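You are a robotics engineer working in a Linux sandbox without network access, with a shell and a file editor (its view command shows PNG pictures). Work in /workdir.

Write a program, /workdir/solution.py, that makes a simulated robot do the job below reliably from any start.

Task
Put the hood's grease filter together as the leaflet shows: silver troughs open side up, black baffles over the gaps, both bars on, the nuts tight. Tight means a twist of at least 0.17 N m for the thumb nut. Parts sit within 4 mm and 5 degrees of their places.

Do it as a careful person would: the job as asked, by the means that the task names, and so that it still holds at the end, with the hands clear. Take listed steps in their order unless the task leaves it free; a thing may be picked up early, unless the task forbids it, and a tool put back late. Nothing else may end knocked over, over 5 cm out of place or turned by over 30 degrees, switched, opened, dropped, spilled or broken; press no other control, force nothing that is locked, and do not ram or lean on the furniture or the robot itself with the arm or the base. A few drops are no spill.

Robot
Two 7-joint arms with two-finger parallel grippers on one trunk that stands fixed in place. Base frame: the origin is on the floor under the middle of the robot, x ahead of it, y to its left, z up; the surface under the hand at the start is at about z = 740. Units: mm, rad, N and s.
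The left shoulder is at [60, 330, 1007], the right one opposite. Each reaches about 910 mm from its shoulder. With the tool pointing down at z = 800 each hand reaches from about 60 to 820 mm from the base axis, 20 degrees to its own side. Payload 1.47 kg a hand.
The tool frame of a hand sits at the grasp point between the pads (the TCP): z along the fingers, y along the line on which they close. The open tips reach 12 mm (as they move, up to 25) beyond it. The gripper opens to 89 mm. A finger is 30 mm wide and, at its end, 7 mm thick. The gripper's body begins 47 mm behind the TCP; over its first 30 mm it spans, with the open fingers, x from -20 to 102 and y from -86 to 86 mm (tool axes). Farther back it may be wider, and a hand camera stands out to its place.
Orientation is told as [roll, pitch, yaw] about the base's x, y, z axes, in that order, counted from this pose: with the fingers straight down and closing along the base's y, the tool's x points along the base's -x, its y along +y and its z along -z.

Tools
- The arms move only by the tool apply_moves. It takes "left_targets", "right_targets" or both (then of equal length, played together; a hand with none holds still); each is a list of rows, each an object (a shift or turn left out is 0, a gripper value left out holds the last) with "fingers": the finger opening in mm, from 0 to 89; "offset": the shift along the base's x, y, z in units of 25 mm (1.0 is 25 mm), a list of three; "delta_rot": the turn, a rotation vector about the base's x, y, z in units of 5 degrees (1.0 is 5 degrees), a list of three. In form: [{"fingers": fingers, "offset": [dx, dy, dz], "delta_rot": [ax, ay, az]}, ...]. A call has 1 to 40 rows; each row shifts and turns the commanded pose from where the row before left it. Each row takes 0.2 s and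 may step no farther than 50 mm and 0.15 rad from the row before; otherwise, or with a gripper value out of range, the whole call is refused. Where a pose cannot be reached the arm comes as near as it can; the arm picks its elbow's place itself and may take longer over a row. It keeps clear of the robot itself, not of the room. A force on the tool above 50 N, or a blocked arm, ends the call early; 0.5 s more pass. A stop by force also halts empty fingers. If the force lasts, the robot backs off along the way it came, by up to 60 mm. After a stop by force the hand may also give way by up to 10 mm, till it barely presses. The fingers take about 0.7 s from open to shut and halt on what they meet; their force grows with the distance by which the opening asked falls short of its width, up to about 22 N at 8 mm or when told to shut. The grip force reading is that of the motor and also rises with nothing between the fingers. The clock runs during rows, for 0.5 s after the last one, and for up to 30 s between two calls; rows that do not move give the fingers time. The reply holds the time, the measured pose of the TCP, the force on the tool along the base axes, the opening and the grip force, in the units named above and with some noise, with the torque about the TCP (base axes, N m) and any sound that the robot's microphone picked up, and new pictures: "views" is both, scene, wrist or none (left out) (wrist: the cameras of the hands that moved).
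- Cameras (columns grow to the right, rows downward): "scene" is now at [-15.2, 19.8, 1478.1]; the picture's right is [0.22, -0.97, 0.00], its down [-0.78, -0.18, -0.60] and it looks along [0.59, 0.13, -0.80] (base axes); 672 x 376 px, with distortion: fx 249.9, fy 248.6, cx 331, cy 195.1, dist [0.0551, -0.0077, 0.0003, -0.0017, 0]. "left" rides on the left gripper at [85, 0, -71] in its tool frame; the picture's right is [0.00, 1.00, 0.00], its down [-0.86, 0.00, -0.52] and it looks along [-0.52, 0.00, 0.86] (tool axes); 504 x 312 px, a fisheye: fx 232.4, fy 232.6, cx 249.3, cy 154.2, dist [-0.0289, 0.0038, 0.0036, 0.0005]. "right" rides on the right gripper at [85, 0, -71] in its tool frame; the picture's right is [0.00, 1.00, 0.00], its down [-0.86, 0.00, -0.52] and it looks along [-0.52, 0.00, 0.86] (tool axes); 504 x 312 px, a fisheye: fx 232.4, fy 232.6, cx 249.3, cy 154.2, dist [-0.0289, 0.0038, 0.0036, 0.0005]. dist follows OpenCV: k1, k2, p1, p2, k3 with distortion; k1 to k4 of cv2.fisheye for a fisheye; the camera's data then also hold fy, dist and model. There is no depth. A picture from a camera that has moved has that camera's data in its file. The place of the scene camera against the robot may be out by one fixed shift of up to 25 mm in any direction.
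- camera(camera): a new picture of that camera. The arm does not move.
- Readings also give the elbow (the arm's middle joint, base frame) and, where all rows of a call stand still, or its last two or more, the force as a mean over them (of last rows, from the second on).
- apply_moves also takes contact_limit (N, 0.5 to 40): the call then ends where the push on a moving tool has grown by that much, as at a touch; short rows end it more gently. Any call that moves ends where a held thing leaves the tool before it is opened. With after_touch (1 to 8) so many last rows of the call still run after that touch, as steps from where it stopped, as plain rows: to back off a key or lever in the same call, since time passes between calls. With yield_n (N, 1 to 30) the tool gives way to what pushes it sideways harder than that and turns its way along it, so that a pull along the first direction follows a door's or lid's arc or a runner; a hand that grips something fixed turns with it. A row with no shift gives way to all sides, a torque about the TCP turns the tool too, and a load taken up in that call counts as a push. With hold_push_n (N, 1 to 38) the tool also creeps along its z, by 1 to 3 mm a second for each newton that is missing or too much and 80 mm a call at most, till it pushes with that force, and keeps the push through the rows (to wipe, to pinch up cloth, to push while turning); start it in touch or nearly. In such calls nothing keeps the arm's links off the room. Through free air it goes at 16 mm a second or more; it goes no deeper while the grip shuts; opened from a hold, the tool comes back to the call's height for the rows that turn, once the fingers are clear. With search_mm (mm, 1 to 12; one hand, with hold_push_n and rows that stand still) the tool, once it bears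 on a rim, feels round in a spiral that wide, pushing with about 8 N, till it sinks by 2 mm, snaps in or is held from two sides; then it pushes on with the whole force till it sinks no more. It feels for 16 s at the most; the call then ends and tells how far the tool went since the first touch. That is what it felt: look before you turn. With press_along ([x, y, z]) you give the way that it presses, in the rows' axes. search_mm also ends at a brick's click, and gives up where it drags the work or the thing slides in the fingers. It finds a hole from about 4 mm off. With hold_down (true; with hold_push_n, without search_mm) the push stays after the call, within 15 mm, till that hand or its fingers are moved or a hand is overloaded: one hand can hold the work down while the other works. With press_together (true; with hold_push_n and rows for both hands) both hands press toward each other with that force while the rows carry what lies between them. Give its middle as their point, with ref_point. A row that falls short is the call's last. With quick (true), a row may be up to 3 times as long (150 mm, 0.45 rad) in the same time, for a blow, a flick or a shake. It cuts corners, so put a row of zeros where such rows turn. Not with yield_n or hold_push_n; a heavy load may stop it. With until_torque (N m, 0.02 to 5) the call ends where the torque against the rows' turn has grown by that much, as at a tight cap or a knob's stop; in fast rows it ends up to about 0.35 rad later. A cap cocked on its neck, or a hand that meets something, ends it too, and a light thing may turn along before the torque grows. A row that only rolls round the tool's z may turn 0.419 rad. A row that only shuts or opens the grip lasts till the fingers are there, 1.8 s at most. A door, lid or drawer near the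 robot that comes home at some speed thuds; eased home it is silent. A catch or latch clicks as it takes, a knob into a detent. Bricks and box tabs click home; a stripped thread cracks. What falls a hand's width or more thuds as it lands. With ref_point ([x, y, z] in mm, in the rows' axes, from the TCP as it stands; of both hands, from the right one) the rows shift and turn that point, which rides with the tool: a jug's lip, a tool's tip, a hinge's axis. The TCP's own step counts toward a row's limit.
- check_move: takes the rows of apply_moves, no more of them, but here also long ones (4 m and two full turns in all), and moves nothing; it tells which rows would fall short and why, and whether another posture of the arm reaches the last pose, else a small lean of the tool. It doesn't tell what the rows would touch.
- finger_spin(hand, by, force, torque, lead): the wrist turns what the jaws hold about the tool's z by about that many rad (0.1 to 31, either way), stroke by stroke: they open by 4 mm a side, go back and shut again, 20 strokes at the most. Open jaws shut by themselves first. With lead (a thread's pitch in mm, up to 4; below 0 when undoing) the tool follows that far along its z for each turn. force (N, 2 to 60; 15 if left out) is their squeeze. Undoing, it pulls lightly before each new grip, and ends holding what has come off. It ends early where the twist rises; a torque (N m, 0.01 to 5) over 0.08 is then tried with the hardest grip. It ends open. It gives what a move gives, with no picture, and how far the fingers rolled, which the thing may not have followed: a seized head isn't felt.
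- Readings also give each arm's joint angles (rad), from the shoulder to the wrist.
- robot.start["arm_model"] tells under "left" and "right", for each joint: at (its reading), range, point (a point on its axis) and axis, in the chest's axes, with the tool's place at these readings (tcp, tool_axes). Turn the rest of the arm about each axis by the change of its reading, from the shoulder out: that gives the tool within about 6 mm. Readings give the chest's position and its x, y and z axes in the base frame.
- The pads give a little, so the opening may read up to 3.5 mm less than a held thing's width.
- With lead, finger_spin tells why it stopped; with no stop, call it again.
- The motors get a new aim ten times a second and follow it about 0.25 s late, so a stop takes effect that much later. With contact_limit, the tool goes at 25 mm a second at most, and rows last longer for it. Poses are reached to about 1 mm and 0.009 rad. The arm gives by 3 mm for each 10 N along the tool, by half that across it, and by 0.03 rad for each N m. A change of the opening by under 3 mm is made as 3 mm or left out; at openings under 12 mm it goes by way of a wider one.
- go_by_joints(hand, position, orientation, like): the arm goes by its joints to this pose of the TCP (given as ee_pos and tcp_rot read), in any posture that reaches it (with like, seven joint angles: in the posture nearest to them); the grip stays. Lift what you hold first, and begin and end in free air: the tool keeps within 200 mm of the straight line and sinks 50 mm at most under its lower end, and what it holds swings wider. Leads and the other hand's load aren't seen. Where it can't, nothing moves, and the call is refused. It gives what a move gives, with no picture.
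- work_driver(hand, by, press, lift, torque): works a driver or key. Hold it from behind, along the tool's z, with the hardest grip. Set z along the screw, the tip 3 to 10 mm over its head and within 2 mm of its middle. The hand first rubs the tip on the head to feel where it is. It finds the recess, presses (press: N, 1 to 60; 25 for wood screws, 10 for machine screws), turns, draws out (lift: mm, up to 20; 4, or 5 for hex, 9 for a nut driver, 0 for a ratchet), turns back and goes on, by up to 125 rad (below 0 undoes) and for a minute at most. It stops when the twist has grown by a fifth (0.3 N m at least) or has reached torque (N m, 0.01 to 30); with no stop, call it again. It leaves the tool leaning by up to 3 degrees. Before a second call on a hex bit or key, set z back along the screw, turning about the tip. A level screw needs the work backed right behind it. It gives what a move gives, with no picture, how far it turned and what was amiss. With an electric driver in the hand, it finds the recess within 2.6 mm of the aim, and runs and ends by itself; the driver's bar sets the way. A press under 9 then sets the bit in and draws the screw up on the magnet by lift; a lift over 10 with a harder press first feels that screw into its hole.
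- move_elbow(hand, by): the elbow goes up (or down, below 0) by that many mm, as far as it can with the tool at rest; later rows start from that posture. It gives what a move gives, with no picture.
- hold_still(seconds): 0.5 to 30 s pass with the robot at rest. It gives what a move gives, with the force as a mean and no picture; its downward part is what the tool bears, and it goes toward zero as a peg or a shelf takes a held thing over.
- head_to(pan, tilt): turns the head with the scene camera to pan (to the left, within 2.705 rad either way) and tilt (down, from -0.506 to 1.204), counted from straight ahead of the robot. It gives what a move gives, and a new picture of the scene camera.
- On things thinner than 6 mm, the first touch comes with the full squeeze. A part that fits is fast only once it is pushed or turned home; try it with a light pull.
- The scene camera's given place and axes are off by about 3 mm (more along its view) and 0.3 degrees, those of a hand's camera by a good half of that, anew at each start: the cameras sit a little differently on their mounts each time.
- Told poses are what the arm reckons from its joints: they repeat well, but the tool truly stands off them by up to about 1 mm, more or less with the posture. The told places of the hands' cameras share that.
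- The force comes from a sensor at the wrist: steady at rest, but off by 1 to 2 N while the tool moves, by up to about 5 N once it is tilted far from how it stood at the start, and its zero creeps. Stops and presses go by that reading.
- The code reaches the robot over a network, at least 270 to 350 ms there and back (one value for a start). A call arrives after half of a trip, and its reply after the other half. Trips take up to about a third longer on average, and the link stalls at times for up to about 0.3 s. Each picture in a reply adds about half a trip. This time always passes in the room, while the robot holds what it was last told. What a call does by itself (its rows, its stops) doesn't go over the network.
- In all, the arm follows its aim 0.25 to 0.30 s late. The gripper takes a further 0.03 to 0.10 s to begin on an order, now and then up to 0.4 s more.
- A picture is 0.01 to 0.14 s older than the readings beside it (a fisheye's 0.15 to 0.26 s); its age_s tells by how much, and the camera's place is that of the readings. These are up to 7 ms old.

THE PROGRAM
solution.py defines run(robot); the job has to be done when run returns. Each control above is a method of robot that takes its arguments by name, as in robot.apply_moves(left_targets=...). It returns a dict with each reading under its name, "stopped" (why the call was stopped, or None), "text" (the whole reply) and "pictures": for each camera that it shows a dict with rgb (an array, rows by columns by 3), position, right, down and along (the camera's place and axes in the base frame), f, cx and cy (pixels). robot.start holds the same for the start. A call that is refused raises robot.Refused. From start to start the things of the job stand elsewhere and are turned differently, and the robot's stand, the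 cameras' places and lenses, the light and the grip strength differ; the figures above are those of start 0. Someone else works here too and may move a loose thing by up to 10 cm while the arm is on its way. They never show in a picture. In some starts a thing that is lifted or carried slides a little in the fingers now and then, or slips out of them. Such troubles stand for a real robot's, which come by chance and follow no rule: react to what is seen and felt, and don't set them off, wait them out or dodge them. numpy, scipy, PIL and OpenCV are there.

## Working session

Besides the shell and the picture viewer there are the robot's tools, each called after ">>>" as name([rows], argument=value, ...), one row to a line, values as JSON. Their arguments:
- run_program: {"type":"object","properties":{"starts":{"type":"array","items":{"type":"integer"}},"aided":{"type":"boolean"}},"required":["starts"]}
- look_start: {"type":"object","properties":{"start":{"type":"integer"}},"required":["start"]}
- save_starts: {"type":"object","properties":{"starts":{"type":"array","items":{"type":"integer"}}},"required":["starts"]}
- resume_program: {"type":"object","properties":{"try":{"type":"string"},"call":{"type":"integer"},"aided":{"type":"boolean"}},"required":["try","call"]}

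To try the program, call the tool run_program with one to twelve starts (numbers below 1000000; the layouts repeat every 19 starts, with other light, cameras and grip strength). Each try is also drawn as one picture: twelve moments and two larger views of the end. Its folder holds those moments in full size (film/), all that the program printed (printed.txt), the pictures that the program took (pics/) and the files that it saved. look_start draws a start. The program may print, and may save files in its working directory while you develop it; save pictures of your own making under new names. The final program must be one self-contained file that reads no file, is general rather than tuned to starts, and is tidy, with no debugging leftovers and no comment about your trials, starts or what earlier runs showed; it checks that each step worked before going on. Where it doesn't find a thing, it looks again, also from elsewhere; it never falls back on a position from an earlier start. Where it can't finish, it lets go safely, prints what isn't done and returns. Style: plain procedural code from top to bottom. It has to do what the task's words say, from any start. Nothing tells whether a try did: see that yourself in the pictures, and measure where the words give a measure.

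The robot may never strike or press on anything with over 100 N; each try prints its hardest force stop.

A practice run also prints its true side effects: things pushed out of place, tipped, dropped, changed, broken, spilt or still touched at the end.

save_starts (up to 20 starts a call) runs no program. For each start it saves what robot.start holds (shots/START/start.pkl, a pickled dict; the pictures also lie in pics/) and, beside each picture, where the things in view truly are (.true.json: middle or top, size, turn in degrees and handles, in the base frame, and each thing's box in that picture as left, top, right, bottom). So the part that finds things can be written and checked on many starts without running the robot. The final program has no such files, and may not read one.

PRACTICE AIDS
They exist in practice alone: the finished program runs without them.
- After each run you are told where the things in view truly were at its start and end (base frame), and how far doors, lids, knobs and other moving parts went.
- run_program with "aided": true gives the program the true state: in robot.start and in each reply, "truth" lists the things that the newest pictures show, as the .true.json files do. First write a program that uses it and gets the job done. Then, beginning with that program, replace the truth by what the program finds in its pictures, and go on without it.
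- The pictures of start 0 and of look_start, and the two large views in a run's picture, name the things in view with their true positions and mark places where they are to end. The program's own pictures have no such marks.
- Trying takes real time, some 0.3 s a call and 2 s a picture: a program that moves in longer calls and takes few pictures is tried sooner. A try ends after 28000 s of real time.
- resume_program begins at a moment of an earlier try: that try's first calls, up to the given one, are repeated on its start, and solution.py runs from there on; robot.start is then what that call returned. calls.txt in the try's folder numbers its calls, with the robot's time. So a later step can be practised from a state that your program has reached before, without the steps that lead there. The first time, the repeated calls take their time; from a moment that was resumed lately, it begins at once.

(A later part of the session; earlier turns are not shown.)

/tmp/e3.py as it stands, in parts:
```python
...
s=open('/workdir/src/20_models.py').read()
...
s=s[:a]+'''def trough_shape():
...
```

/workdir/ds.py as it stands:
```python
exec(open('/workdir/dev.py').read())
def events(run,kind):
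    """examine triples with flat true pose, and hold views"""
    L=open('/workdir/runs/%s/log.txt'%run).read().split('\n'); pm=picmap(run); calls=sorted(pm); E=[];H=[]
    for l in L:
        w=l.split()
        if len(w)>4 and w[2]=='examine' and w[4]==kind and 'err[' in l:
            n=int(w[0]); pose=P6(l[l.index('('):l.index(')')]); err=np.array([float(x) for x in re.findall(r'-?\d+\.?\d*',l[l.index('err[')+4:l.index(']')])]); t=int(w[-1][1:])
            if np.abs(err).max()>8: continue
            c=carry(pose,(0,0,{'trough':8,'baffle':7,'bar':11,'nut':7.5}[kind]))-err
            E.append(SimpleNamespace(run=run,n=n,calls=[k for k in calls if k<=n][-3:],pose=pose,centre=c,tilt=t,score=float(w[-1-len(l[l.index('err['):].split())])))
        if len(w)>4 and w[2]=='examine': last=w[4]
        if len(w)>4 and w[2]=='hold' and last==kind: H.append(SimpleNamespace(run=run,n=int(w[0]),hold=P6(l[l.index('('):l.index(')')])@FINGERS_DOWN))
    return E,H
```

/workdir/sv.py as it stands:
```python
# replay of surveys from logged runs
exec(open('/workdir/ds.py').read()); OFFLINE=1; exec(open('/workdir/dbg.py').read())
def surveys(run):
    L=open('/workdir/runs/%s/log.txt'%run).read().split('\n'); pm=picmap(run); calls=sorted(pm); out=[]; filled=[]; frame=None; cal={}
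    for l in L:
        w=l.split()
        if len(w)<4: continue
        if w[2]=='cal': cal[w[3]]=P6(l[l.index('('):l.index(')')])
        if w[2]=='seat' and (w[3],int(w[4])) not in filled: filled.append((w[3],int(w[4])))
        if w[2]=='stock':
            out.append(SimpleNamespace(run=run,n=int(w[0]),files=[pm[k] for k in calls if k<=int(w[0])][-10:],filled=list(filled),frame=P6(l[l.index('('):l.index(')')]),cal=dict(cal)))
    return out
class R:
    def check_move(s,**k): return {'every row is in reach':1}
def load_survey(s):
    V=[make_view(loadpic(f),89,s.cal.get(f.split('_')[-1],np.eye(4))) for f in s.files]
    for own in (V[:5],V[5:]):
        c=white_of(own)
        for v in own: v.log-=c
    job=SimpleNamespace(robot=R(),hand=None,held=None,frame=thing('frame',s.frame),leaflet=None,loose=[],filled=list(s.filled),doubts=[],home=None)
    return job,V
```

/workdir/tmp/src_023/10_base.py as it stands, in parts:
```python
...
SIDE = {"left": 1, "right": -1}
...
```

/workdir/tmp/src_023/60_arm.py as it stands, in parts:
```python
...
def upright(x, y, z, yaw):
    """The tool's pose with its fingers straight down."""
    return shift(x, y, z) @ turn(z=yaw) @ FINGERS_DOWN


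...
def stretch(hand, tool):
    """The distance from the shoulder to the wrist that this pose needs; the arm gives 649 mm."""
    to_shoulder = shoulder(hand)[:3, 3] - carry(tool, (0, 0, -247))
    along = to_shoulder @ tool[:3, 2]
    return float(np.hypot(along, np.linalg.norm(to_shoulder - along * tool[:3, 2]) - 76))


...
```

```bash
cd /workdir && python3 - <<'EOF'
import glob,re
for d in sorted(glob.glob('runs/02[34]_*')):
    L=[l for l in open(d+'/log.txt').read().split('\n') if ' aim ' not in l]; seq=[]
    for i,l in enumerate(L):
        if ' tap ' in l:
            m=re.search(r'\] (\d+\.\d) (\w+) \[(.*)\]',l); seq.append((float(m[1]),m[3].split(',')[2].strip()))
            if ' tap ' not in L[i+1]:
                sp=[]; j=i+1
                while ' spin ' in L[j]: sp.append(re.search(r'rolled: ([\d.]+)',L[j])[1][:4]); j+=1
                z=re.search(r', ([\d.]+)\] F',L[j-1])
                print(d[5:],len(seq),'top %.1f last %.1f drop %.1f Fz %s'%(max(s[0] for s in seq),seq[-1][0],max(s[0] for s in seq)-seq[-1][0],seq[-1][1]),'others Fz min %.1f'%min([float(s[1]) for s in seq[:-1]] or [0]),'+'.join(sp),z and z[1]); seq=[]
EOF
```

```text
023_start11 5 top 778.2 last 775.0 drop 3.2 Fz -3.4 others Fz min -0.6 19.7+15.7+11.3+14.1 800.9
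023_start11 2 top 778.1 last 775.2 drop 2.9 Fz -0.1 others Fz min 0.2 20.2+15.7+5.35 801.4
023_start11 2 top 777.6 last 774.7 drop 2.9 Fz -0.1 others Fz min 0.0 17.6+15.7+9.28+0.01 799.8
023_start11 4 top 777.7 last 774.7 drop 3.0 Fz -0.1 others Fz min -0.4 18.1+15.7+9.56 801.7
023_start13 4 top 778.3 last 775.0 drop 3.3 Fz 0.6 others Fz min 0.6 19.7+15.7+2.32 799.9
023_start13 4 top 777.8 last 774.5 drop 3.3 Fz 1.6 others Fz min 1.0 20.0+15.7+2.32 800.7
023_start13 2 top 778.3 last 775.1 drop 3.2 Fz -1.3 others Fz min 1.1 19.7+15.7+2.32 800.5
023_start13 8 top 777.8 last 774.7 drop 3.1 Fz 0.3 others Fz min 0.4 17.6+15.5+4.95 798.4
023_start14 2 top 777.9 last 774.8 drop 3.1 Fz 0.4 others Fz min 0.7 19.7+15.8+5.84 799.1
023_start14 4 top 778.0 last 774.9 drop 3.1 Fz -0.1 others Fz min 0.0 20.0+15.7+4.78 800.8
023_start14 4 top 777.8 last 774.8 drop 3.0 Fz 0.2 others Fz min 0.2 19.3+15.7+9.44+0.01 798.0
023_start17 4 top 777.7 last 774.7 drop 3.0 Fz -0.2 others Fz min -0.5 19.8+15.7+2.30 804.9
023_start17 6 top 777.5 last 774.3 drop 3.2 Fz 0.2 others Fz min 0.1 17.4+15.5+7.90+5.74 798.9
023_start17 4 top 779.9 last 776.4 drop 3.5 Fz 0.0 others Fz min -0.9 17.1+15.7+5.41 800.6
023_start17 5 top 778.3 last 775.0 drop 3.3 Fz 0.1 others Fz min 0.3 17.6+15.7+4.92 799.5
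023_start2 2 top 778.3 last 775.3 drop 3.0 Fz -0.5 others Fz min -0.2 19.8+15.7+5.93 800.2
023_start2 4 top 778.0 last 774.7 drop 3.3 Fz -0.4 others Fz min -0.7 20.0+15.5+2.81 799.3
023_start2 2 top 778.3 last 775.1 drop 3.2 Fz -0.5 others Fz min 0.1 19.5+15.7+4.8 799.7
023_start2 5 top 778.1 last 775.0 drop 3.1 Fz -3.4 others Fz min -0.5 17.6+15.5+10.4+1.86 800.2
023_start4 2 top 777.6 last 774.4 drop 3.2 Fz 0.6 others Fz min 0.8 17.6+15.7+4.95 797.4
023_start4 7 top 778.3 last 775.2 drop 3.1 Fz 0.7 others Fz min 0.1 19.7+15.7+2.68 799.1
023_start4 6 top 778.0 last 774.9 drop 3.1 Fz -0.6 others Fz min 0.4 19.5+15.7+5.00 798.6
023_start4 2 top 777.8 last 774.7 drop 3.1 Fz 1.7 others Fz min 1.1 19.7+15.7+2.33 797.8
023_start5 2 top 778.3 last 775.2 drop 3.1 Fz 0.0 others Fz min 0.7 19.7+15.7+2.33 800.2
023_start5 4 top 778.2 last 774.9 drop 3.3 Fz -0.4 others Fz min -0.4 20.0+15.7+2.39 800.0
023_start5 9 top 778.8 last 775.7 drop 3.1 Fz 0.9 others Fz min 0.4 17.6+15.5+4.95 796.8
023_start5 4 top 778.3 last 775.3 drop 3.0 Fz 0.3 others Fz min -0.4 19.0+15.8+2.33 800.2
023_start8 2 top 778.6 last 775.6 drop 3.0 Fz -0.1 others Fz min 0.5 17.4+15.7+5.93 801.7
023_start8 4 top 777.8 last 774.9 drop 2.9 Fz 0.2 others Fz min -0.7 19.7+15.7+4.74 799.2
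023_start8 2 top 777.7 last 774.5 drop 3.2 Fz 0.1 others Fz min 0.3 20.0+15.7+5.35 801.2
023_start8 4 top 778.1 last 776.1 drop 2.0 Fz -0.9 others Fz min -0.2 19.5+15.7+6.80 802.7
024_start0 4 top 777.5 last 774.5 drop 3.0 Fz 0.1 others Fz min 0.1 17.6+15.5+7.33+0.03+0.03 801.0
024_start0 2 top 777.5 last 774.4 drop 3.1 Fz 1.0 others Fz min 0.8 19.7+15.7+2.32 797.2
024_start0 4 top 777.7 last 774.4 drop 3.3 Fz 1.1 others Fz min 0.4 20.0+15.7+2.68 800.7
024_start0 4 top 777.8 last 774.7 drop 3.1 Fz 1.0 others Fz min 0.7 19.3+15.5+2.54 800.3
024_start10 2 top 778.1 last 775.0 drop 3.1 Fz 0.6 others Fz min 0.1 19.8+15.7+2.32 800.2
024_start10 2 top 778.3 last 775.1 drop 3.2 Fz -0.1 others Fz min 0.4 17.6+15.7+4.76 798.9
024_start10 2 top 778.3 last 775.1 drop 3.2 Fz 0.2 others Fz min 0.2 17.9+15.5+4.50 798.9
024_start10 3 top 778.3 last 775.4 drop 2.9 Fz -2.9 others Fz min -0.9 19.3+15.8+4.50 798.5
024_start12 2 top 777.9 last 774.8 drop 3.1 Fz -0.3 others Fz min 0.2 19.8+15.7+2.32 798.8
024_start12 2 top 777.8 last 774.8 drop 3.0 Fz 0.1 others Fz min 0.2 19.5+15.7+2.32 798.4
024_start12 2 top 778.1 last 775.0 drop 3.1 Fz 0.4 others Fz min 0.4 19.3+15.7+2.32 799.2
024_start12 2 top 778.1 last 775.0 drop 3.1 Fz 1.2 others Fz min 0.9 17.6+15.7+4.50 801.4
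024_start14 7 top 777.4 last 774.5 drop 2.9 Fz 0.2 others Fz min -0.4 19.3+16.2+7.92 798.1
024_start14 9 top 778.0 last 775.0 drop 3.0 Fz -3.6 others Fz min -0.3 1.74+0.0+0.0+0.0+0.0 805.3
024_start14 2 top 778.0 last 774.9 drop 3.1 Fz 0.0 others Fz min 0.2 20.0+15.7+6.33+0.50 800.1
024_start14 4 top 778.0 last 774.8 drop 3.2 Fz -0.9 others Fz min -0.1 19.3+15.7+5.72 800.0
024_start15 3 top 777.8 last 774.9 drop 2.9 Fz 1.1 others Fz min 0.8 17.4+15.7+4.52 799.1
024_start15 4 top 778.3 last 775.0 drop 3.3 Fz 0.2 others Fz min 0.0 19.7+15.7+2.33 800.4
024_start15 4 top 778.1 last 775.2 drop 2.9 Fz 0.1 others Fz min -0.3 20.0+15.7+1.92 800.9
024_start15 11 top 778.0 last 774.7 drop 3.3 Fz 0.5 others Fz min -0.3 19.5+15.7+6.02 801.4
024_start16 2 top 778.5 last 775.3 drop 3.2 Fz 0.2 others Fz min 0.3 19.8+15.7+2.28 798.7
024_start16 2 top 777.9 last 774.8 drop 3.1 Fz 0.2 others Fz min -0.1 19.5+15.7+2.75 798.1
024_start16 2 top 777.9 last 775.1 drop 2.8 Fz -0.6 others Fz min 0.1 19.3+15.7+2.30 798.5
024_start16 4 top 777.7 last 774.7 drop 3.0 Fz -0.8 others Fz min -1.2 17.6+15.5+4.92 798.7
024_start17 4 top 777.5 last 774.6 drop 2.9 Fz -0.1 others Fz min -0.6 19.8+15.7+2.30 806.0
024_start17 2 top 777.5 last 774.3 drop 3.2 Fz 0.2 others Fz min 0.3 17.4+15.7+4.74 799.0
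024_start17 2 top 777.9 last 774.9 drop 3.0 Fz -2.6 others Fz min -0.1 17.1+15.7+5.48 800.3
024_start17 2 top 781.7 last 778.8 drop 2.9 Fz -1.1 others Fz min 0.2 17.6+15.7+5.76 804.7
024_start18 5 top 778.4 last 775.5 drop 2.9 Fz -0.2 others Fz min -1.3 19.8+15.7+2.33 798.8
024_start18 3 top 778.2 last 775.3 drop 2.9 Fz -5.6 others Fz min -1.4 19.5+16.2+6.92 800.3
024_start18 2 top 777.9 last 775.5 drop 2.4 Fz -1.0 others Fz min 0.1 17.6+15.5+6.77 802.6
024_start18 2 top 778.0 last 774.8 drop 3.2 Fz 0.2 others Fz min 0.5 17.9+15.7+4.08 799.8
024_start3 3 top 777.9 last 775.0 drop 2.9 Fz -5.0 others Fz min -0.1 4.01+0.0+0.0+0.0+0.0 804.8
024_start3 2 top 778.3 last 775.1 drop 3.2 Fz -0.1 others Fz min 0.2 19.7+15.7+3.36 798.9
024_start3 2 top 778.0 last 775.0 drop 3.0 Fz 0.0 others Fz min -0.2 20.0+15.7+2.33 798.6
024_start6 2 top 778.2 last 775.2 drop 3.0 Fz 0.5 others Fz min 0.5 20.0+15.5+2.30 801.0
024_start6 2 top 777.7 last 775.0 drop 2.7 Fz 0.5 others Fz min 0.1 20.0+15.7+1.88 801.4
024_start6 2 top 777.5 last 774.5 drop 3.0 Fz 0.9 others Fz min 1.0 17.6+15.5+4.50 802.9
024_start6 3 top 777.9 last 775.1 drop 2.8 Fz -1.2 others Fz min 0.1 17.8+15.7+4.50 801.8
024_start7 9 top 778.2 last 775.2 drop 3.0 Fz -4.9 others Fz min -0.7 19.7+15.7+6.75 800.5
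024_start7 37 top 778.2 last 778.0 drop 0.2 Fz -0.7 others Fz min -1.1  None
024_start7 5 top 777.6 last 774.9 drop 2.7 Fz -0.7 others Fz min -0.7 17.6+15.7+4.52 794.9
024_start7 37 top 778.6 last 778.1 drop 0.5 Fz -0.3 others Fz min -0.7  None
024_start7 2 top 777.8 last 774.8 drop 3.0 Fz -2.2 others Fz min -0.1 17.2+15.8+5.41 795.3
024_start7 7 top 777.6 last 774.3 drop 3.3 Fz -1.2 others Fz min -1.3 19.3+15.7+2.33 798.9
024_start9 2 top 778.1 last 775.2 drop 2.9 Fz 0.4 others Fz min 0.5 19.3+15.8+2.21 799.3
024_start9 4 top 777.9 last 774.8 drop 3.1 Fz -0.2 others Fz min -0.6 19.5+15.7+2.21 797.6
024_start9 2 top 778.3 last 775.2 drop 3.1 Fz -4.7 others Fz min -0.1 9.54+12.2+11.4+7.73 800.9
024_start9 11 top 777.6 last 774.5 drop 3.1 Fz -2.1 others Fz min -3.9 17.6+15.5+4.93 802.4
```

```bash
cd /workdir && grep -v " aim " runs/024_start7/log.txt | awk '$1>480 && $1<1000' | cut -c1-120 | awk '/ tap /{printf "%s ", substr($0,19,24); next} {print}' | sed 's/ True//g; s/  */ /g' | cut -c1-1500
```

```text
 483 1005 frame (547.9 61.0 740.5 | -0.00 -0.01 4.78) 0.78 err[-0.1 1. 0.5] t0
 483 1005 seat nut 1 (-0.5 -0.2 0.9 | 0.72 1.21 0.01) 0.79
 489 1020 examine right nut (506.1 -318.9 749.1 | 1.37 -1.24 -0.01) 0.93 err[0.9 0.9 1.6] t0
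 490 1020 grip w25/38 room 5.0 shallow 0.0 exact 1 cost -10.5
 492 1027 near (505.9 -319.1 777.9 | 0.00 0.00 150.00) seen 0.77 0.8
 497 1035 shut [505.8, -318.7, 777.6] F[0.6, -0.8, -0.8] T[0.08, 0.09, 0.02] w24.7 
 502 1046 hold (-1.1 -0.0 29.8 | 0.01 -0.04 -0.00) 0.86
 502 1046 frame (548.5 61.6 740.2 | -0.00 0.00 4.55) 0.70 err[0.5 1.7 0.2] t0
[3. 0.] 774.9 [0.7, [0. 0.] 778.2 [0.7, [-0.8 0. ] 778.0 [ [0.8 0. ] 778.1 [0. [-0.4 0.7] 778.1 [ [-0.4 -0.7] 778.1 [ [0.4 0.7] 778.1 [0. [ 0.4 -0.7] 778.2 [ [-1.2 0.7] 778.1 [ [-1.2 -0.7] 778.0 [ [1.2 0.7] 778.0 [0. [ 1.2 -0.7] 778.1 [ [0. 1.4] 778.2 [0. [ 0. -1.4] 778.0 [ [-1.6 0. ] 777.9 [ [1.6 0. ] 777.8 [0. [-0.8 1.4] 778.1 [ [-0.8 -1.4] 778.0 [ [0.8 1.4] 778.0 [0. [ 0.8 -1.4] 777.9 [ [-2. 0.7] 778.1 [ [-2. -0.7] 777.9 [ [2. 0.7] 778.0 [0. [ 2. -0.7] 777.7 [ [ 1.6 -1.4] 778.0 [ [2.4 0. ] 778.1 [1. [ 1.2 -2.1] 778.0 [ [1.6 1.4] 778.1 [1. [ 0.4 -2.1] 778.1 [ [-0.4 -2.1] 778.0 [ [1.2 2.1] 778.0 [0. [0.4 2.1] 777.9 [1. [-1.6 -1.4] 777.7 [ [-1.2 -2.1] 778.0 [ [-2.4 0. ] 777.9 [ [-1.6 1.4] 778.0 [ [-0.4 2.1] 778.0 [ 663 1248 SETBACK the nut does not find its stud | [433.7, -31.5, 811.6] F[0.6, -1.0, -1.3] T[0.12, 0.09, 0.03] w24.7 
 663 1248 truth [('trough', [452.0, 52.0, 752.0], 5.0, 0), ('nut', [433.0, -35.0, 811.0], 60.0, 1)]
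 667 1255 down (408.5 -137.3 765.3 | 0.00 0.04 -90.00) above 4.4
 691 1293 stock frame (546.3 59.7 740.0 | -0.00 0.00 5.04) 0.91 ['0.91', '0.72', '0.64'] leaflet [800. 58.] 0.94 3
 691 1293 trough 
 691 1293 baffle 
 691 1293 bar 
 691 1293 nut (746,-374,753|0.90) (478,-134,753|0.89) (412,-138,744|0.88)
 699 1321 examine right nut (406.8 -138.2 740.8 | -3.29 12.79 0.35) 0.93 err[-0.6 0.2 1.1] t0
 700 1321 grip w25/38 room 5.0 shallow 0.0 exact 0 cost -7.0
 702 1327 near (410.6 -137.2 770.4 | 0.00 -5.00 -165.08) seen 0.67 0.9
 707 1335 shut [411.0, -137.4, 769.9] F[1.0, -1.3, -0.6] T[0.16, 0.16, 0.02] w23.9 
 711 1344 down (386.3 206.8 767.2 | 0.00 8.20 -90.00) above 4.4
 721 1368 examine left nut (386.3 212.4 739.2 | -4.43 1.12 -0.04) 0.91 err[ 0.4 1. -0.3] t0
 722 1368 grip w25/38 room 5.0 shallow 0.0 exact 1 cost -10.5
 724 1372 near (386.5 213.1 769.9 | 0.00 0.00 120.00) seen 0.81 0.5
 729 1380 shut [385.7, 212.7, 770.0] F[0.6, -0.3, -0.3] T[0.05, 0.14, 0.0] w23.9 
 734 1393 hold (0.8 0.2 30.2 | 0.06 -0.18 -0.00) 0.91
 734 1393 frame (546.7 59.6 739.8 | -0.00 -0.01 4.69) 0.80 err[ 0.7 2.6 -0.2] t0
[3. 0.] 777.6 [0.9, [0. 0.] 777.2 [0.5, [-0.8 0. ] 777.1 [ [-0.4 0.7] 775.9 [ [-0.8 1.4] 774.9 [ 758 1484 spin [662.8, 154.1, 799.8] F[0.7, 0.0, -0.2] T[-0.04, 0.12, 0.0] w37.7 fingers rolled: 17.628 | strokes: 7
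 759 1544 spin [661.0, 154.9, 795.3] F[0.6, -0.2, -0.3] T[0.0, 0.12, 0.0] w37.2 fingers rolled: 15.708 | strokes: 6
 760 1578 spin [662.0, 153.6, 794.9] F[0.4, -0.1, -0.2] T[-0.02, 0.07, 0.0] w36.4 fingers rolled: 4.52 | strokes: 4 
 766 1589 frame (546.3 59.4 739.9 | 0.00 -0.01 4.94) 0.82 err[ 1.3 1.4 -0.1] t0
 766 1589 seat nut 0 (-0.5 0.4 -0.4 | -0.36 -0.56 0.00) 0.85
 774 1608 examine right nut (477.4 -136.1 749.2 | 0.75 -2.31 -0.02) 0.84 err[1.1 0.8 1.6] t0
 775 1608 grip w25/38 room 5.0 shallow 0.0 exact 1 cost -10.5
 777 1614 near (476.8 -136.4 777.9 | 0.00 0.00 180.00) seen 0.85 0.3
 782 1622 shut [477.3, -136.5, 777.7] F[1.1, -0.9, 0.3] T[0.16, 0.1, 0.02] w24.4 
 787 1633 hold (-2.1 -0.0 29.8 | -0.01 0.09 -0.00) 0.91
 787 1633 frame (545.9 59.4 740.4 | -0.00 -0.00 4.93) 0.73 err[0.9 1.4 0.4] t0
[3. 0.] 775.2 [0.3, [0. 0.] 778.4 [0.9, [-0.8 0. ] 778.2 [ [0.8 0. ] 778.5 [0. [-0.4 0.7] 778.6 [ [-0.4 -0.7] 778.4 [ [0.4 0.7] 778.2 [0. [ 0.4 -0.7] 778.1 [ [ 1.2 -0.7] 778.3 [ [ 0. -1.4] 778.0 [ [ 0.8 -1.4] 778.3 [ [-0.8 -1.4] 778.2 [ [ 0.4 -2.1] 778.2 [ [-1.2 -0.7] 778.1 [ [-0.4 -2.1] 777.8 [ [-1.2 -2.1] 778.2 [ [-1.6 -1.4] 778.2 [ [ 1.2 -2.1] 778.3 [ [-2. -0.7] 778.4 [ [ 1.6 -1.4] 778.2 [ [-1.6 0. ] 778.2 [ [-1.2 0.7] 778.0 [ [-2.4 0. ] 778.0 [ [-2. 0.7] 777.9 [ [-1.6 1.4] 778.0 [ [-0.8 1.4] 778.2 [ [0. 1.4] 777.8 [0. [-1.2 2.1] 778.1 [ [-0.4 2.1] 777.9 [ [0.8 1.4] 778.2 [0. [0.4 2.1] 778.1 [0. [1.2 0.7] 778.1 [0. [1.2 2.1] 778.0 [0. [1.6 1.4] 778.2 [0. [1.6 0. ] 778.3 [0. [2. 0.7] 777.9 [0. [ 2. -0.7] 778.1 [ 947 1834 SETBACK the nut does not find its stud | [429.2, -36.7, 811.7] F[0.7, -0.7, -0.9] T[0.09, 0.13, 0.03] w24.4 
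 947 1834 truth [('trough', [449.0, 50.0, 752.0], 5.0, 0), ('nut', [432.0, -39.0, 812.0], 167.0, 0)]
 951 1842 down (386.0 211.5 765.3 | 0.00 -0.09 -90.00) above 4.8
 975 1882 stock frame (544.1 57.4 740.0 | -0.00 0.00 5.42) 0.98 ['0.98', '0.76', '0.69'] leaflet [800. 58.] 0.94 3
 975 1882 trough 
 975 1882 baffle 
 975 1882 bar 
 975 1882 nut (746,-374,753|0.90) (396,208,744|0.89)
 981 1904 examine left nut (387.2 209.6 739.5 | -4.27 0.59 -0.02) 0.86 err[ 0.3 1.2 -0.1] t0
 982 1904 grip w25/38 room 5.0 shallow 0.0 exact 1 cost -10.5
 984 1909 near (387.3 210.3 769.9 | 0.00 0.00 135.00) seen 0.80 0.3
 989 1917 shut [386.4, 210.3, 769.9] F[0.4, 0.0, -0.1] T[-0.05, 0.09, -0.01] w24.7 
 994 1928 hold (1.3 0.2 30.3 | 0.08 -0.04 -0.00) 0.89
 994 1928 frame (544.9 57.5 740.0 | 0.00 0.00 5.28) 0.78 err[0.9 2.5 0. ] t0
[3. 0.] 777.8 [0.6, 
```

```bash
cd /workdir && sed -n 498,505p runs/024_start3/calls.txt | cut -c1-260; python3 - <<'EOF'
import glob,re,numpy as np
R=[]
for d in sorted(glob.glob('runs/02[234]_*')):
    L=[l for l in open(d+'/log.txt').read().split('\n') if ' aim ' not in l]; seq=[]
    for i,l in enumerate(L):
        if ' examine ' in l: hand=l.split()[3]; ex=l
        if ' hold ' in l: h=[float(x) for x in re.findall(r'-?\d+\.\d+',l[11:])[:3]]
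        if ' tap ' in l:
            m=re.search(r'tap \[(.*?)\] (\d+\.\d) (\w+) \[(.*)\]',l); seq.append(([float(x) for x in m[1].split()],float(m[2]),[float(x) for x in m[4].split(',')]))
            if ' tap ' not in L[i+1]:
                b=min(seq,key=lambda s:s[1]); R.append((d[5:],hand,h,b[0],b[2],seq[0][2],len(seq))); seq=[]
for hand in ('left','right'):
    A=np.array([r[2]+r[3] for r in R if r[1]==hand]); print(hand,len(A),'hold x mean/sd',A[:,0].mean().round(2),A[:,0].std().round(2),'point mean',A[:,3:].mean(0).round(2),'sd',A[:,3:].std(0).round(2),'slope',np.polyfit(A[:,0],A[:,3],1).round(2),'corr',np.corrcoef(A[:,0],A[:,3])[0,1].round(2))
last=None
for r in R:
    if r[6]>4 or r[4][2]<-2: print(r[0],r[1],r[2],r[3],'dF',(np.array(r[4])-r[5]).round(1),r[6])
EOF
```

```text
498 902.9 s apply_moves
499 904.0 s apply_moves
500 905.2 s apply_moves
501 906.3 s apply_moves
502 908.4 s apply_moves
503 929.4 s finger_spin
504 931.8 s finger_spin
505 934.2 s finger_spin
left 28 hold x mean/sd -0.01 0.9 point mean [0.06 0.02] sd [0.84 0.54] slope [-0.41  0.06] corr -0.44
right 56 hold x mean/sd -0.64 0.56 point mean [ 0.4  -0.04] sd [0.75 0.34] slope [-0.3   0.21] corr -0.22
022_start1 left [-1.7, 0.2, 29.7] [1.2, 0.7] dF [ 0.5 -0.2  0.3] 12
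022_start1 right [-1.2, 0.1, 29.4] [0.0, 0.0] dF [ 0.8  0.  -3.3] 2
022_start1 right [-0.5, 0.1, 29.6] [0.8, 0.0] dF [ 0.5  0.  -2.6] 4
023_start11 right [-0.7, -0.2, 29.6] [1.6, 0.0] dF [-0.6  0.8 -3.5] 5
023_start13 left [0.1, 0.1, 29.9] [0.0, 1.4] dF [-0.2  0.1 -0.3] 8
023_start17 left [-0.3, -0.1, 29.9] [-0.4, -0.7] dF [ 0.2  0.7 -0.1] 6
023_start17 left [0.5, -0.1, 30.0] [-0.4, -0.7] dF [ 0.   0.1 -0.5] 5
023_start2 left [-0.2, 0.0, 30.2] [1.6, 0.0] dF [-0.6  0.  -3.8] 5
023_start4 right [-0.0, -0.1, 29.7] [-0.8, -1.4] dF [ 0.2  0.1 -0.2] 7
023_start4 right [-0.5, -0.0, 29.7] [1.2, 0.7] dF [ 0.1  0.3 -1.4] 6
023_start5 left [-0.3, -0.0, 30.1] [0.4, -0.7] dF [-0.4  0.1 -0.1] 9
024_start10 right [-0.5, 0.1, 29.8] [-0.8, 0.0] dF [ 0.2  0.2 -2.6] 3
024_start14 right [-1.1, 0.1, 29.5] [0.4, 0.7] dF [0.2 0.  0. ] 7
024_start14 left [-1.8, 0.1, 29.8] [-0.8, -1.4] dF [ 0.1 -0.1 -4.1] 9
024_start15 right [-0.0, 0.0, 29.6] [0.8, -1.4] dF [ 0.9 -0.9  0. ] 11
024_start17 left [-0.6, 0.1, 29.8] [0.0, 0.0] dF [ 0.8 -0.2 -2.5] 2
024_start18 right [-1.0, -0.0, 29.8] [-0.4, -0.7] dF [ 0.2 -0.2  0.3] 5
024_start18 right [-1.0, -0.1, 29.9] [-0.8, 0.0] dF [-0.6  0.  -4.3] 3
024_start3 right [0.1, 0.1, 29.6] [-0.8, 0.0] dF [ 1.6 -1.3 -5.3] 3
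024_start7 right [-0.8, -0.1, 29.6] [1.2, -0.7] dF [ 0.6  0.7 -4.7] 9
024_start7 right [-1.1, -0.0, 29.8] [3.0, 0.0] dF [0. 0. 0.] 37
024_start7 left [0.8, 0.2, 30.2] [-0.8, 1.4] dF [-1.1  0.9 -0.6] 5
024_start7 right [-2.1, -0.0, 29.8] [3.0, 0.0] dF [0. 0. 0.] 37
024_start7 left [1.3, 0.2, 30.3] [0.0, 0.0] dF [ 0.9 -1.2 -2.1] 2
024_start7 right [-1.4, -0.1, 29.7] [1.6, 0.0] dF [-0.6 -0.1 -0.6] 7
024_start9 right [-0.1, -0.0, 29.8] [0.0, 0.0] dF [ 0.4 -0.7 -4.6] 2
024_start9 left [-1.6, 0.0, 29.6] [3.0, 0.0] dF [0. 0. 0.] 11
```

```bash
cd /workdir && grep " tap \| hold \| frame " runs/024_start9/log.txt | tail -16 | cut -c1-90; grep " tap " runs/024_start7/log.txt | sed -n '1,11p;52,53p' | cut -c1-90;  grep " tap \| spin " runs/024_start14/log.txt | sed -n '11,20p' | cut -c1-90; grep -B3 -A3 "9.54" runs/024_start9/log.txt | cut -c1-150; grep -A4 "775.0 True .*-3.4" runs/023_start11/log.txt | cut -c1-150
```

```text
 496  1378    frame (604.6 -62.8 740.3 | 0.00 -0.01 87.72) 0.83 err[-0.4  0.2  0.3] t0
 517  1424    hold (-1.6 0.0 29.6 | 0.01 -0.31 -0.00) 0.87
 517  1424    frame (604.0 -62.9 740.8 | -0.00 -0.02 87.56) 0.77 err[-1.   0.1  0.8] t0
 521  1431    tap [3. 0.] 774.4 True [2.0, -2.2, -3.9]
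 525  1437    tap [0. 0.] 777.6 True [0.5, -0.6, 0.1]
 530  1444    tap [-0.8  0. ] 777.4 True [0.2, -0.5, 0.4]
 535  1451    tap [0.8 0. ] 777.4 True [0.5, -0.7, 0.0]
 540  1458    tap [-0.4  0.7] 777.5 True [0.5, -0.6, 0.2]
 545  1465    tap [-0.4 -0.7] 777.6 True [0.7, -0.9, 0.0]
 550  1472    tap [0.4 0.7] 777.5 True [0.4, -0.7, 0.2]
 555  1478    tap [ 0.4 -0.7] 777.0 True [0.2, -0.1, -0.2]
 560  1485    tap [ 1.2 -0.7] 776.0 True [-0.1, 0.1, -0.7]
 564  1490    tap [ 1.6 -1.4] 777.0 True [-0.2, -0.5, 0.0]
 569  1497    tap [ 2.  -0.7] 774.5 True [1.1, -0.6, -2.1]
 578  1665    frame (603.0 -62.0 740.4 | -0.00 -0.01 87.77) 0.81 err[-1.   1.   0.4] t0
 584  1678    frame (603.7 -62.6 739.8 | 0.00 -0.00 87.94) 0.86 err[-0.3  0.4 -0.2] t0
 445   789    tap [3. 0.] 778.2 True [-0.6, -0.4, -0.2]
 448   793    tap [0. 0.] 777.7 True [-0.9, -0.6, -0.7]
 451   797    tap [-0.8  0. ] 778.2 True [-0.3, -0.2, -0.5]
 454   801    tap [0.8 0. ] 778.0 True [-0.3, -0.1, -0.3]
 459   807    tap [-0.4  0.7] 778.1 True [-0.1, 0.0, -0.4]
 464   813    tap [-0.4 -0.7] 778.0 True [-0.5, -0.2, -0.1]
 467   817    tap [0.4 0.7] 777.9 True [-0.2, 0.0, -0.4]
 471   822    tap [ 0.4 -0.7] 777.3 True [-0.8, -0.4, -0.4]
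 474   826    tap [ 1.2 -0.7] 775.2 True [0.0, 0.3, -4.9]
 505  1051    tap [3. 0.] 774.9 True [0.7, 0.0, -0.5]
 510  1058    tap [0. 0.] 778.2 True [0.7, -0.4, -0.6]
 789  1638    tap [3. 0.] 775.2 True [0.3, -0.4, -0.1]
 792  1641    tap [0. 0.] 778.4 True [0.9, -1.0, -0.4]
 573  1205    tap [3. 0.] 778.0 True [0.3, -0.1, 0.5]
 577  1210    tap [0. 0.] 777.1 True [0.3, -0.1, -0.3]
 582  1216    tap [-0.8  0. ] 776.4 True [0.7, 0.2, -0.1]
 587  1222    tap [-0.4  0.7] 777.7 True [0.7, -0.2, 0.1]
 592  1228    tap [-0.4 -0.7] 777.2 True [-0.2, 0.9, -0.2]
 595  1232    tap [-1.2 -0.7] 777.2 True [0.1, 0.0, 0.7]
 598  1236    tap [-1.6  0. ] 777.8 True [1.0, -0.4, 0.4]
 603  1242    tap [-1.2  0.7] 777.6 True [0.7, -0.6, 0.4]
 607  1248    tap [-0.8 -1.4] 775.0 True [0.4, -0.2, -3.6]
 608  1267    spin [693.6, 165.6, 805.3] F[0.4, -0.3, 0.1] T[0.06, 0.06, 0.02] w0.0 finger
 448   914    tap [-0.8  0. ] 777.7 True [-0.5, -1.0, -0.4]
 452   918    aim 0.4 (0.4 0.9 -0.0 | -0.26 -0.02 -0.01)
 453   920    tap [0.8 0. ] 774.8 True [-0.4, -0.6, -0.2]
 454   984    spin [517.1, -184.5, 801.2] F[-0.3, -0.5, -0.3] T[0.07, -0.04, 0.0] w37.6 fingers rolled: 19.548 | strokes: 7
 455  1044    spin [515.7, -183.1, 798.2] F[-0.2, -0.5, -0.5] T[0.07, -0.02, -0.01] w37.6 fingers rolled: 15.708 | strokes: 6
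 456  1068    spin [515.6, -183.1, 797.6] F[0.0, -0.5, -1.0] T[0.08, 0.0, -0.01] w37.6 fingers rolled: 2.217 | strokes: 3 | stopped: the twist at the 
 462  1083    frame (605.7 -63.3 740.3 | 0.00 0.01 87.86) 0.77 err[-0.3  0.7  0.3] t0
--
 483  1127    tap [3. 0.] 778.3 True [0.0, -0.7, -0.1]
 485  1130    aim 1 (0.3 0.2 -0.7 | 0.12 -0.23 0.10)
 486  1131    tap [0. 0.] 775.2 True [0.4, -1.4, -4.7]
 487  1193    spin [526.3, 64.4, 806.4] F[0.0, -0.5, -0.2] T[0.08, 0.0, 0.01] w38.1 fingers rolled: 9.547 | strokes: 9
 488  1253    spin [525.8, 64.2, 804.4] F[-0.1, -0.4, -0.4] T[0.06, -0.01, -0.01] w37.6 fingers rolled: 12.235 | strokes: 7
 489  1320    spin [525.1, 63.5, 803.0] F[0.1, -0.1, -0.2] T[0.01, 0.04, -0.01] w37.6 fingers rolled: 11.467 | strokes: 8
 490  1364    spin [524.9, 63.6, 800.9] F[0.2, -0.7, -0.5] T[0.11, 0.05, -0.01] w37.6 fingers rolled: 7.732 | strokes: 5 | stopped: the twist at the w
 475   802    tap [1.6 0. ] 775.0 True [0.3, 0.8, -3.4]
 476   867    spin [707.3, -70.3, 804.5] F[0.7, 0.4, -0.1] T[-0.05, 0.11, -0.03] w37.6 fingers rolled: 19.722 | strokes: 7
 477   928    spin [706.6, -70.0, 802.7] F[0.5, -0.2, -0.4] T[0.03, 0.07, -0.02] w37.6 fingers rolled: 15.708 | strokes: 6
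 478  1013    spin [706.0, -68.7, 801.7] F[0.8, 0.0, -0.2] T[-0.01, 0.11, -0.02] w37.6 fingers rolled: 11.345 | strokes: 10
 479  1088    spin [705.4, -68.5, 800.9] F[0.7, 0.0, -0.2] T[0.01, 0.09, -0.01] w36.7 fingers rolled: 14.155 | strokes: 8 | stopped: the twist at the 
```

```bash
cd /workdir && sed -n 509,520p runs/024_start0/calls.txt | cut -c1-160; head -3 runs/024_start0/calls.txt; grep -v " aim " runs/024_start0/log.txt | awk '$1>545' | grep -v " tap " | cut -c1-200 | tail -22; python3 - <<'EOF'
exec(open('/workdir/sv.py').read())
for p in ((670.4,219.4,801.2),(670.4,219.4,828)):
    print([round(stretch(h,upright(*p,90)),1) for h in SIDE])
EOF
grep -n "examine" runs/024_start0/log.txt | tail -8 | cut -c1-100
```

```text
509 935.3 s finger_spin
510 995.3 s finger_spin
511 1056.6 s finger_spin
512 1080.4 s finger_spin
513 1105.2 s finger_spin
514 1106.2 s apply_moves
515 1110.0 s apply_moves
516 1111.5 s apply_moves
517 1112.9 s apply_moves
518 1116.1 s apply_moves
519 1116.4 s camera
520 1119.6 s apply_moves
1 2.1 s go_by_joints
2 4.6 s go_by_joints
3 6.8 s apply_moves
 659  1684    frame (592.9 89.8 739.9 | -0.00 0.00 93.60) 0.88 err[-0.1 -0.2 -0.1] t0
 677  1770    spin [499.7, 207.1, 801.9] F[0.2, -0.4, 0.4] T[0.11, 0.05, -0.02] w38.0 fingers rolled: 19.373 | strokes: 7
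 678  1830    spin [501.1, 207.2, 800.4] F[-0.1, -0.6, 0.7] T[0.14, 0.02, -0.02] w38.0 fingers rolled: 15.533 | strokes: 6
 679  1855    spin [501.5, 206.8, 800.3] F[0.3, -0.6, 0.5] T[0.15, 0.07, -0.02] w37.7 fingers rolled: 2.548 | strokes: 3 | stopped: the twist at the wrist rose to the torque asked for
 685  1870    frame (593.6 89.3 740.1 | 0.00 -0.01 93.37) 0.86 err[0.6 0.3 0.1] t0
 685  1870    seat nut 0 (-0.3 -0.2 0.1 | -0.89 -0.90 0.01) 0.79
 693  1890 examine left nut (670.2 216.4 769.4 | -5.05 1.91 -0.07) 0.95 err[-0.5  0.1 -0.2] t0
 695  1894    near (671.2 217.6 799.3 | 0.00 0.00 90.00) seen 0.82 0.8
 700  1923    spin [671.0, 217.9, 798.7] F[0.3, 0.3, 0.3] T[-0.03, 0.05, 0.0] w37.7 fingers rolled: 1.798 | strokes: 4 | stopped: the twist at the wrist rose to the torque asked for
 706  1935    frame (592.8 89.3 740.0 | -0.00 -0.00 93.31) 0.75 err[-0.2 -0.7  0. ] t0
 706  1935    seat nut 1 (-0.3 -0.4 0.8 | -1.50 0.03 -0.00) 0.71
 710  1940    frame (593.2 90.0 739.9 | -0.00 -0.00 93.31) 0.71 err[ 0.2  0.  -0.1] t0
 710  1940    seat nut 0 (-0.4 0.1 0.5 | -0.65 -0.43 0.00) 0.82
 710  1940    seat nut 1 (-0.3 -0.1 -0.1 | 1.31 -0.27 -0.00) 0.81
 710  1940    seat nut 2 (-1.1 0.8 -3.1 | -0.18 1.32 -0.00) 0.72
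 710  1940    seat nut 3 (0.4 -0.8 -1.0 | 1.44 -0.82 -0.01) 0.87
 714  1945    frame (594.5 90.1 740.0 | -0.00 0.00 93.52) 0.69 err[1.5 0.1 0. ] t0
 715  1945    grip w12/24 room 3.9 shallow 0.0 exact 0 cost 4.7
 717  1948    near (509.7 84.9 798.1 | 0.00 0.00 93.52) seen 0.60 1.4
 722  1956    shut [508.9, 84.6, 798.3] F[-1.2, 0.2, 0.2] T[-0.09, 0.08, -0.03] w12.0 
 724  1959    slid [ 1.73294115e+01 -3.07455010e+00 -1.24362728e-03] [524.7, 81.2, 797.0] F[-4.6, 0.9, 1.4] T[0.06, 0.14, 0.03] w16.4 
 730  1966    frame (607.7 89.3 739.7 | -0.00 0.01 93.68) 0.60 err[ 0.7  0.3 -0.3] t0
[545.9, 746.4]
[548.6, 748.3]
160: 421   697 examine left bar (665.0 494.1 749.4 | -0.33 -0.34 1.13) 0.82 err[-1.1 -0.8  1.4] t0
180: 460   779 examine right nut (510.3 -322.1 741.8 | -1.39 -14.53 0.16) 0.90 err[-0.6  0.1  0. ] t
186: 480   826 examine left nut (435.0 87.1 740.9 | -0.16 -1.20 0.01) 0.90 err[ 0.8 -0.8  1.4] t0
213: 545  1173 examine right nut (509.8 -156.8 746.2 | -1.10 43.11 -179.96) 0.90 err[-0.4  0.   0.7]
219: 565  1212 examine right nut (453.1 -58.6 739.7 | 1.97 2.41 0.04) 0.95 err[-0.6  0.1  0.2] t0
235: 601  1425 examine right nut (542.3 -235.5 747.7 | 1.06 0.18 0.00) 0.91 err[-0.7  0.4  0.2] t0
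255: 646  1658 examine right nut (558.6 -98.3 747.5 | -0.12 -0.73 0.00) 0.92 err[-0.5  0.7 -0. ] t0
275: 693  1890 examine left nut (670.2 216.4 769.4 | -5.05 1.91 -0.07) 0.95 err[-0.5  0.1 -0.2] t0
```

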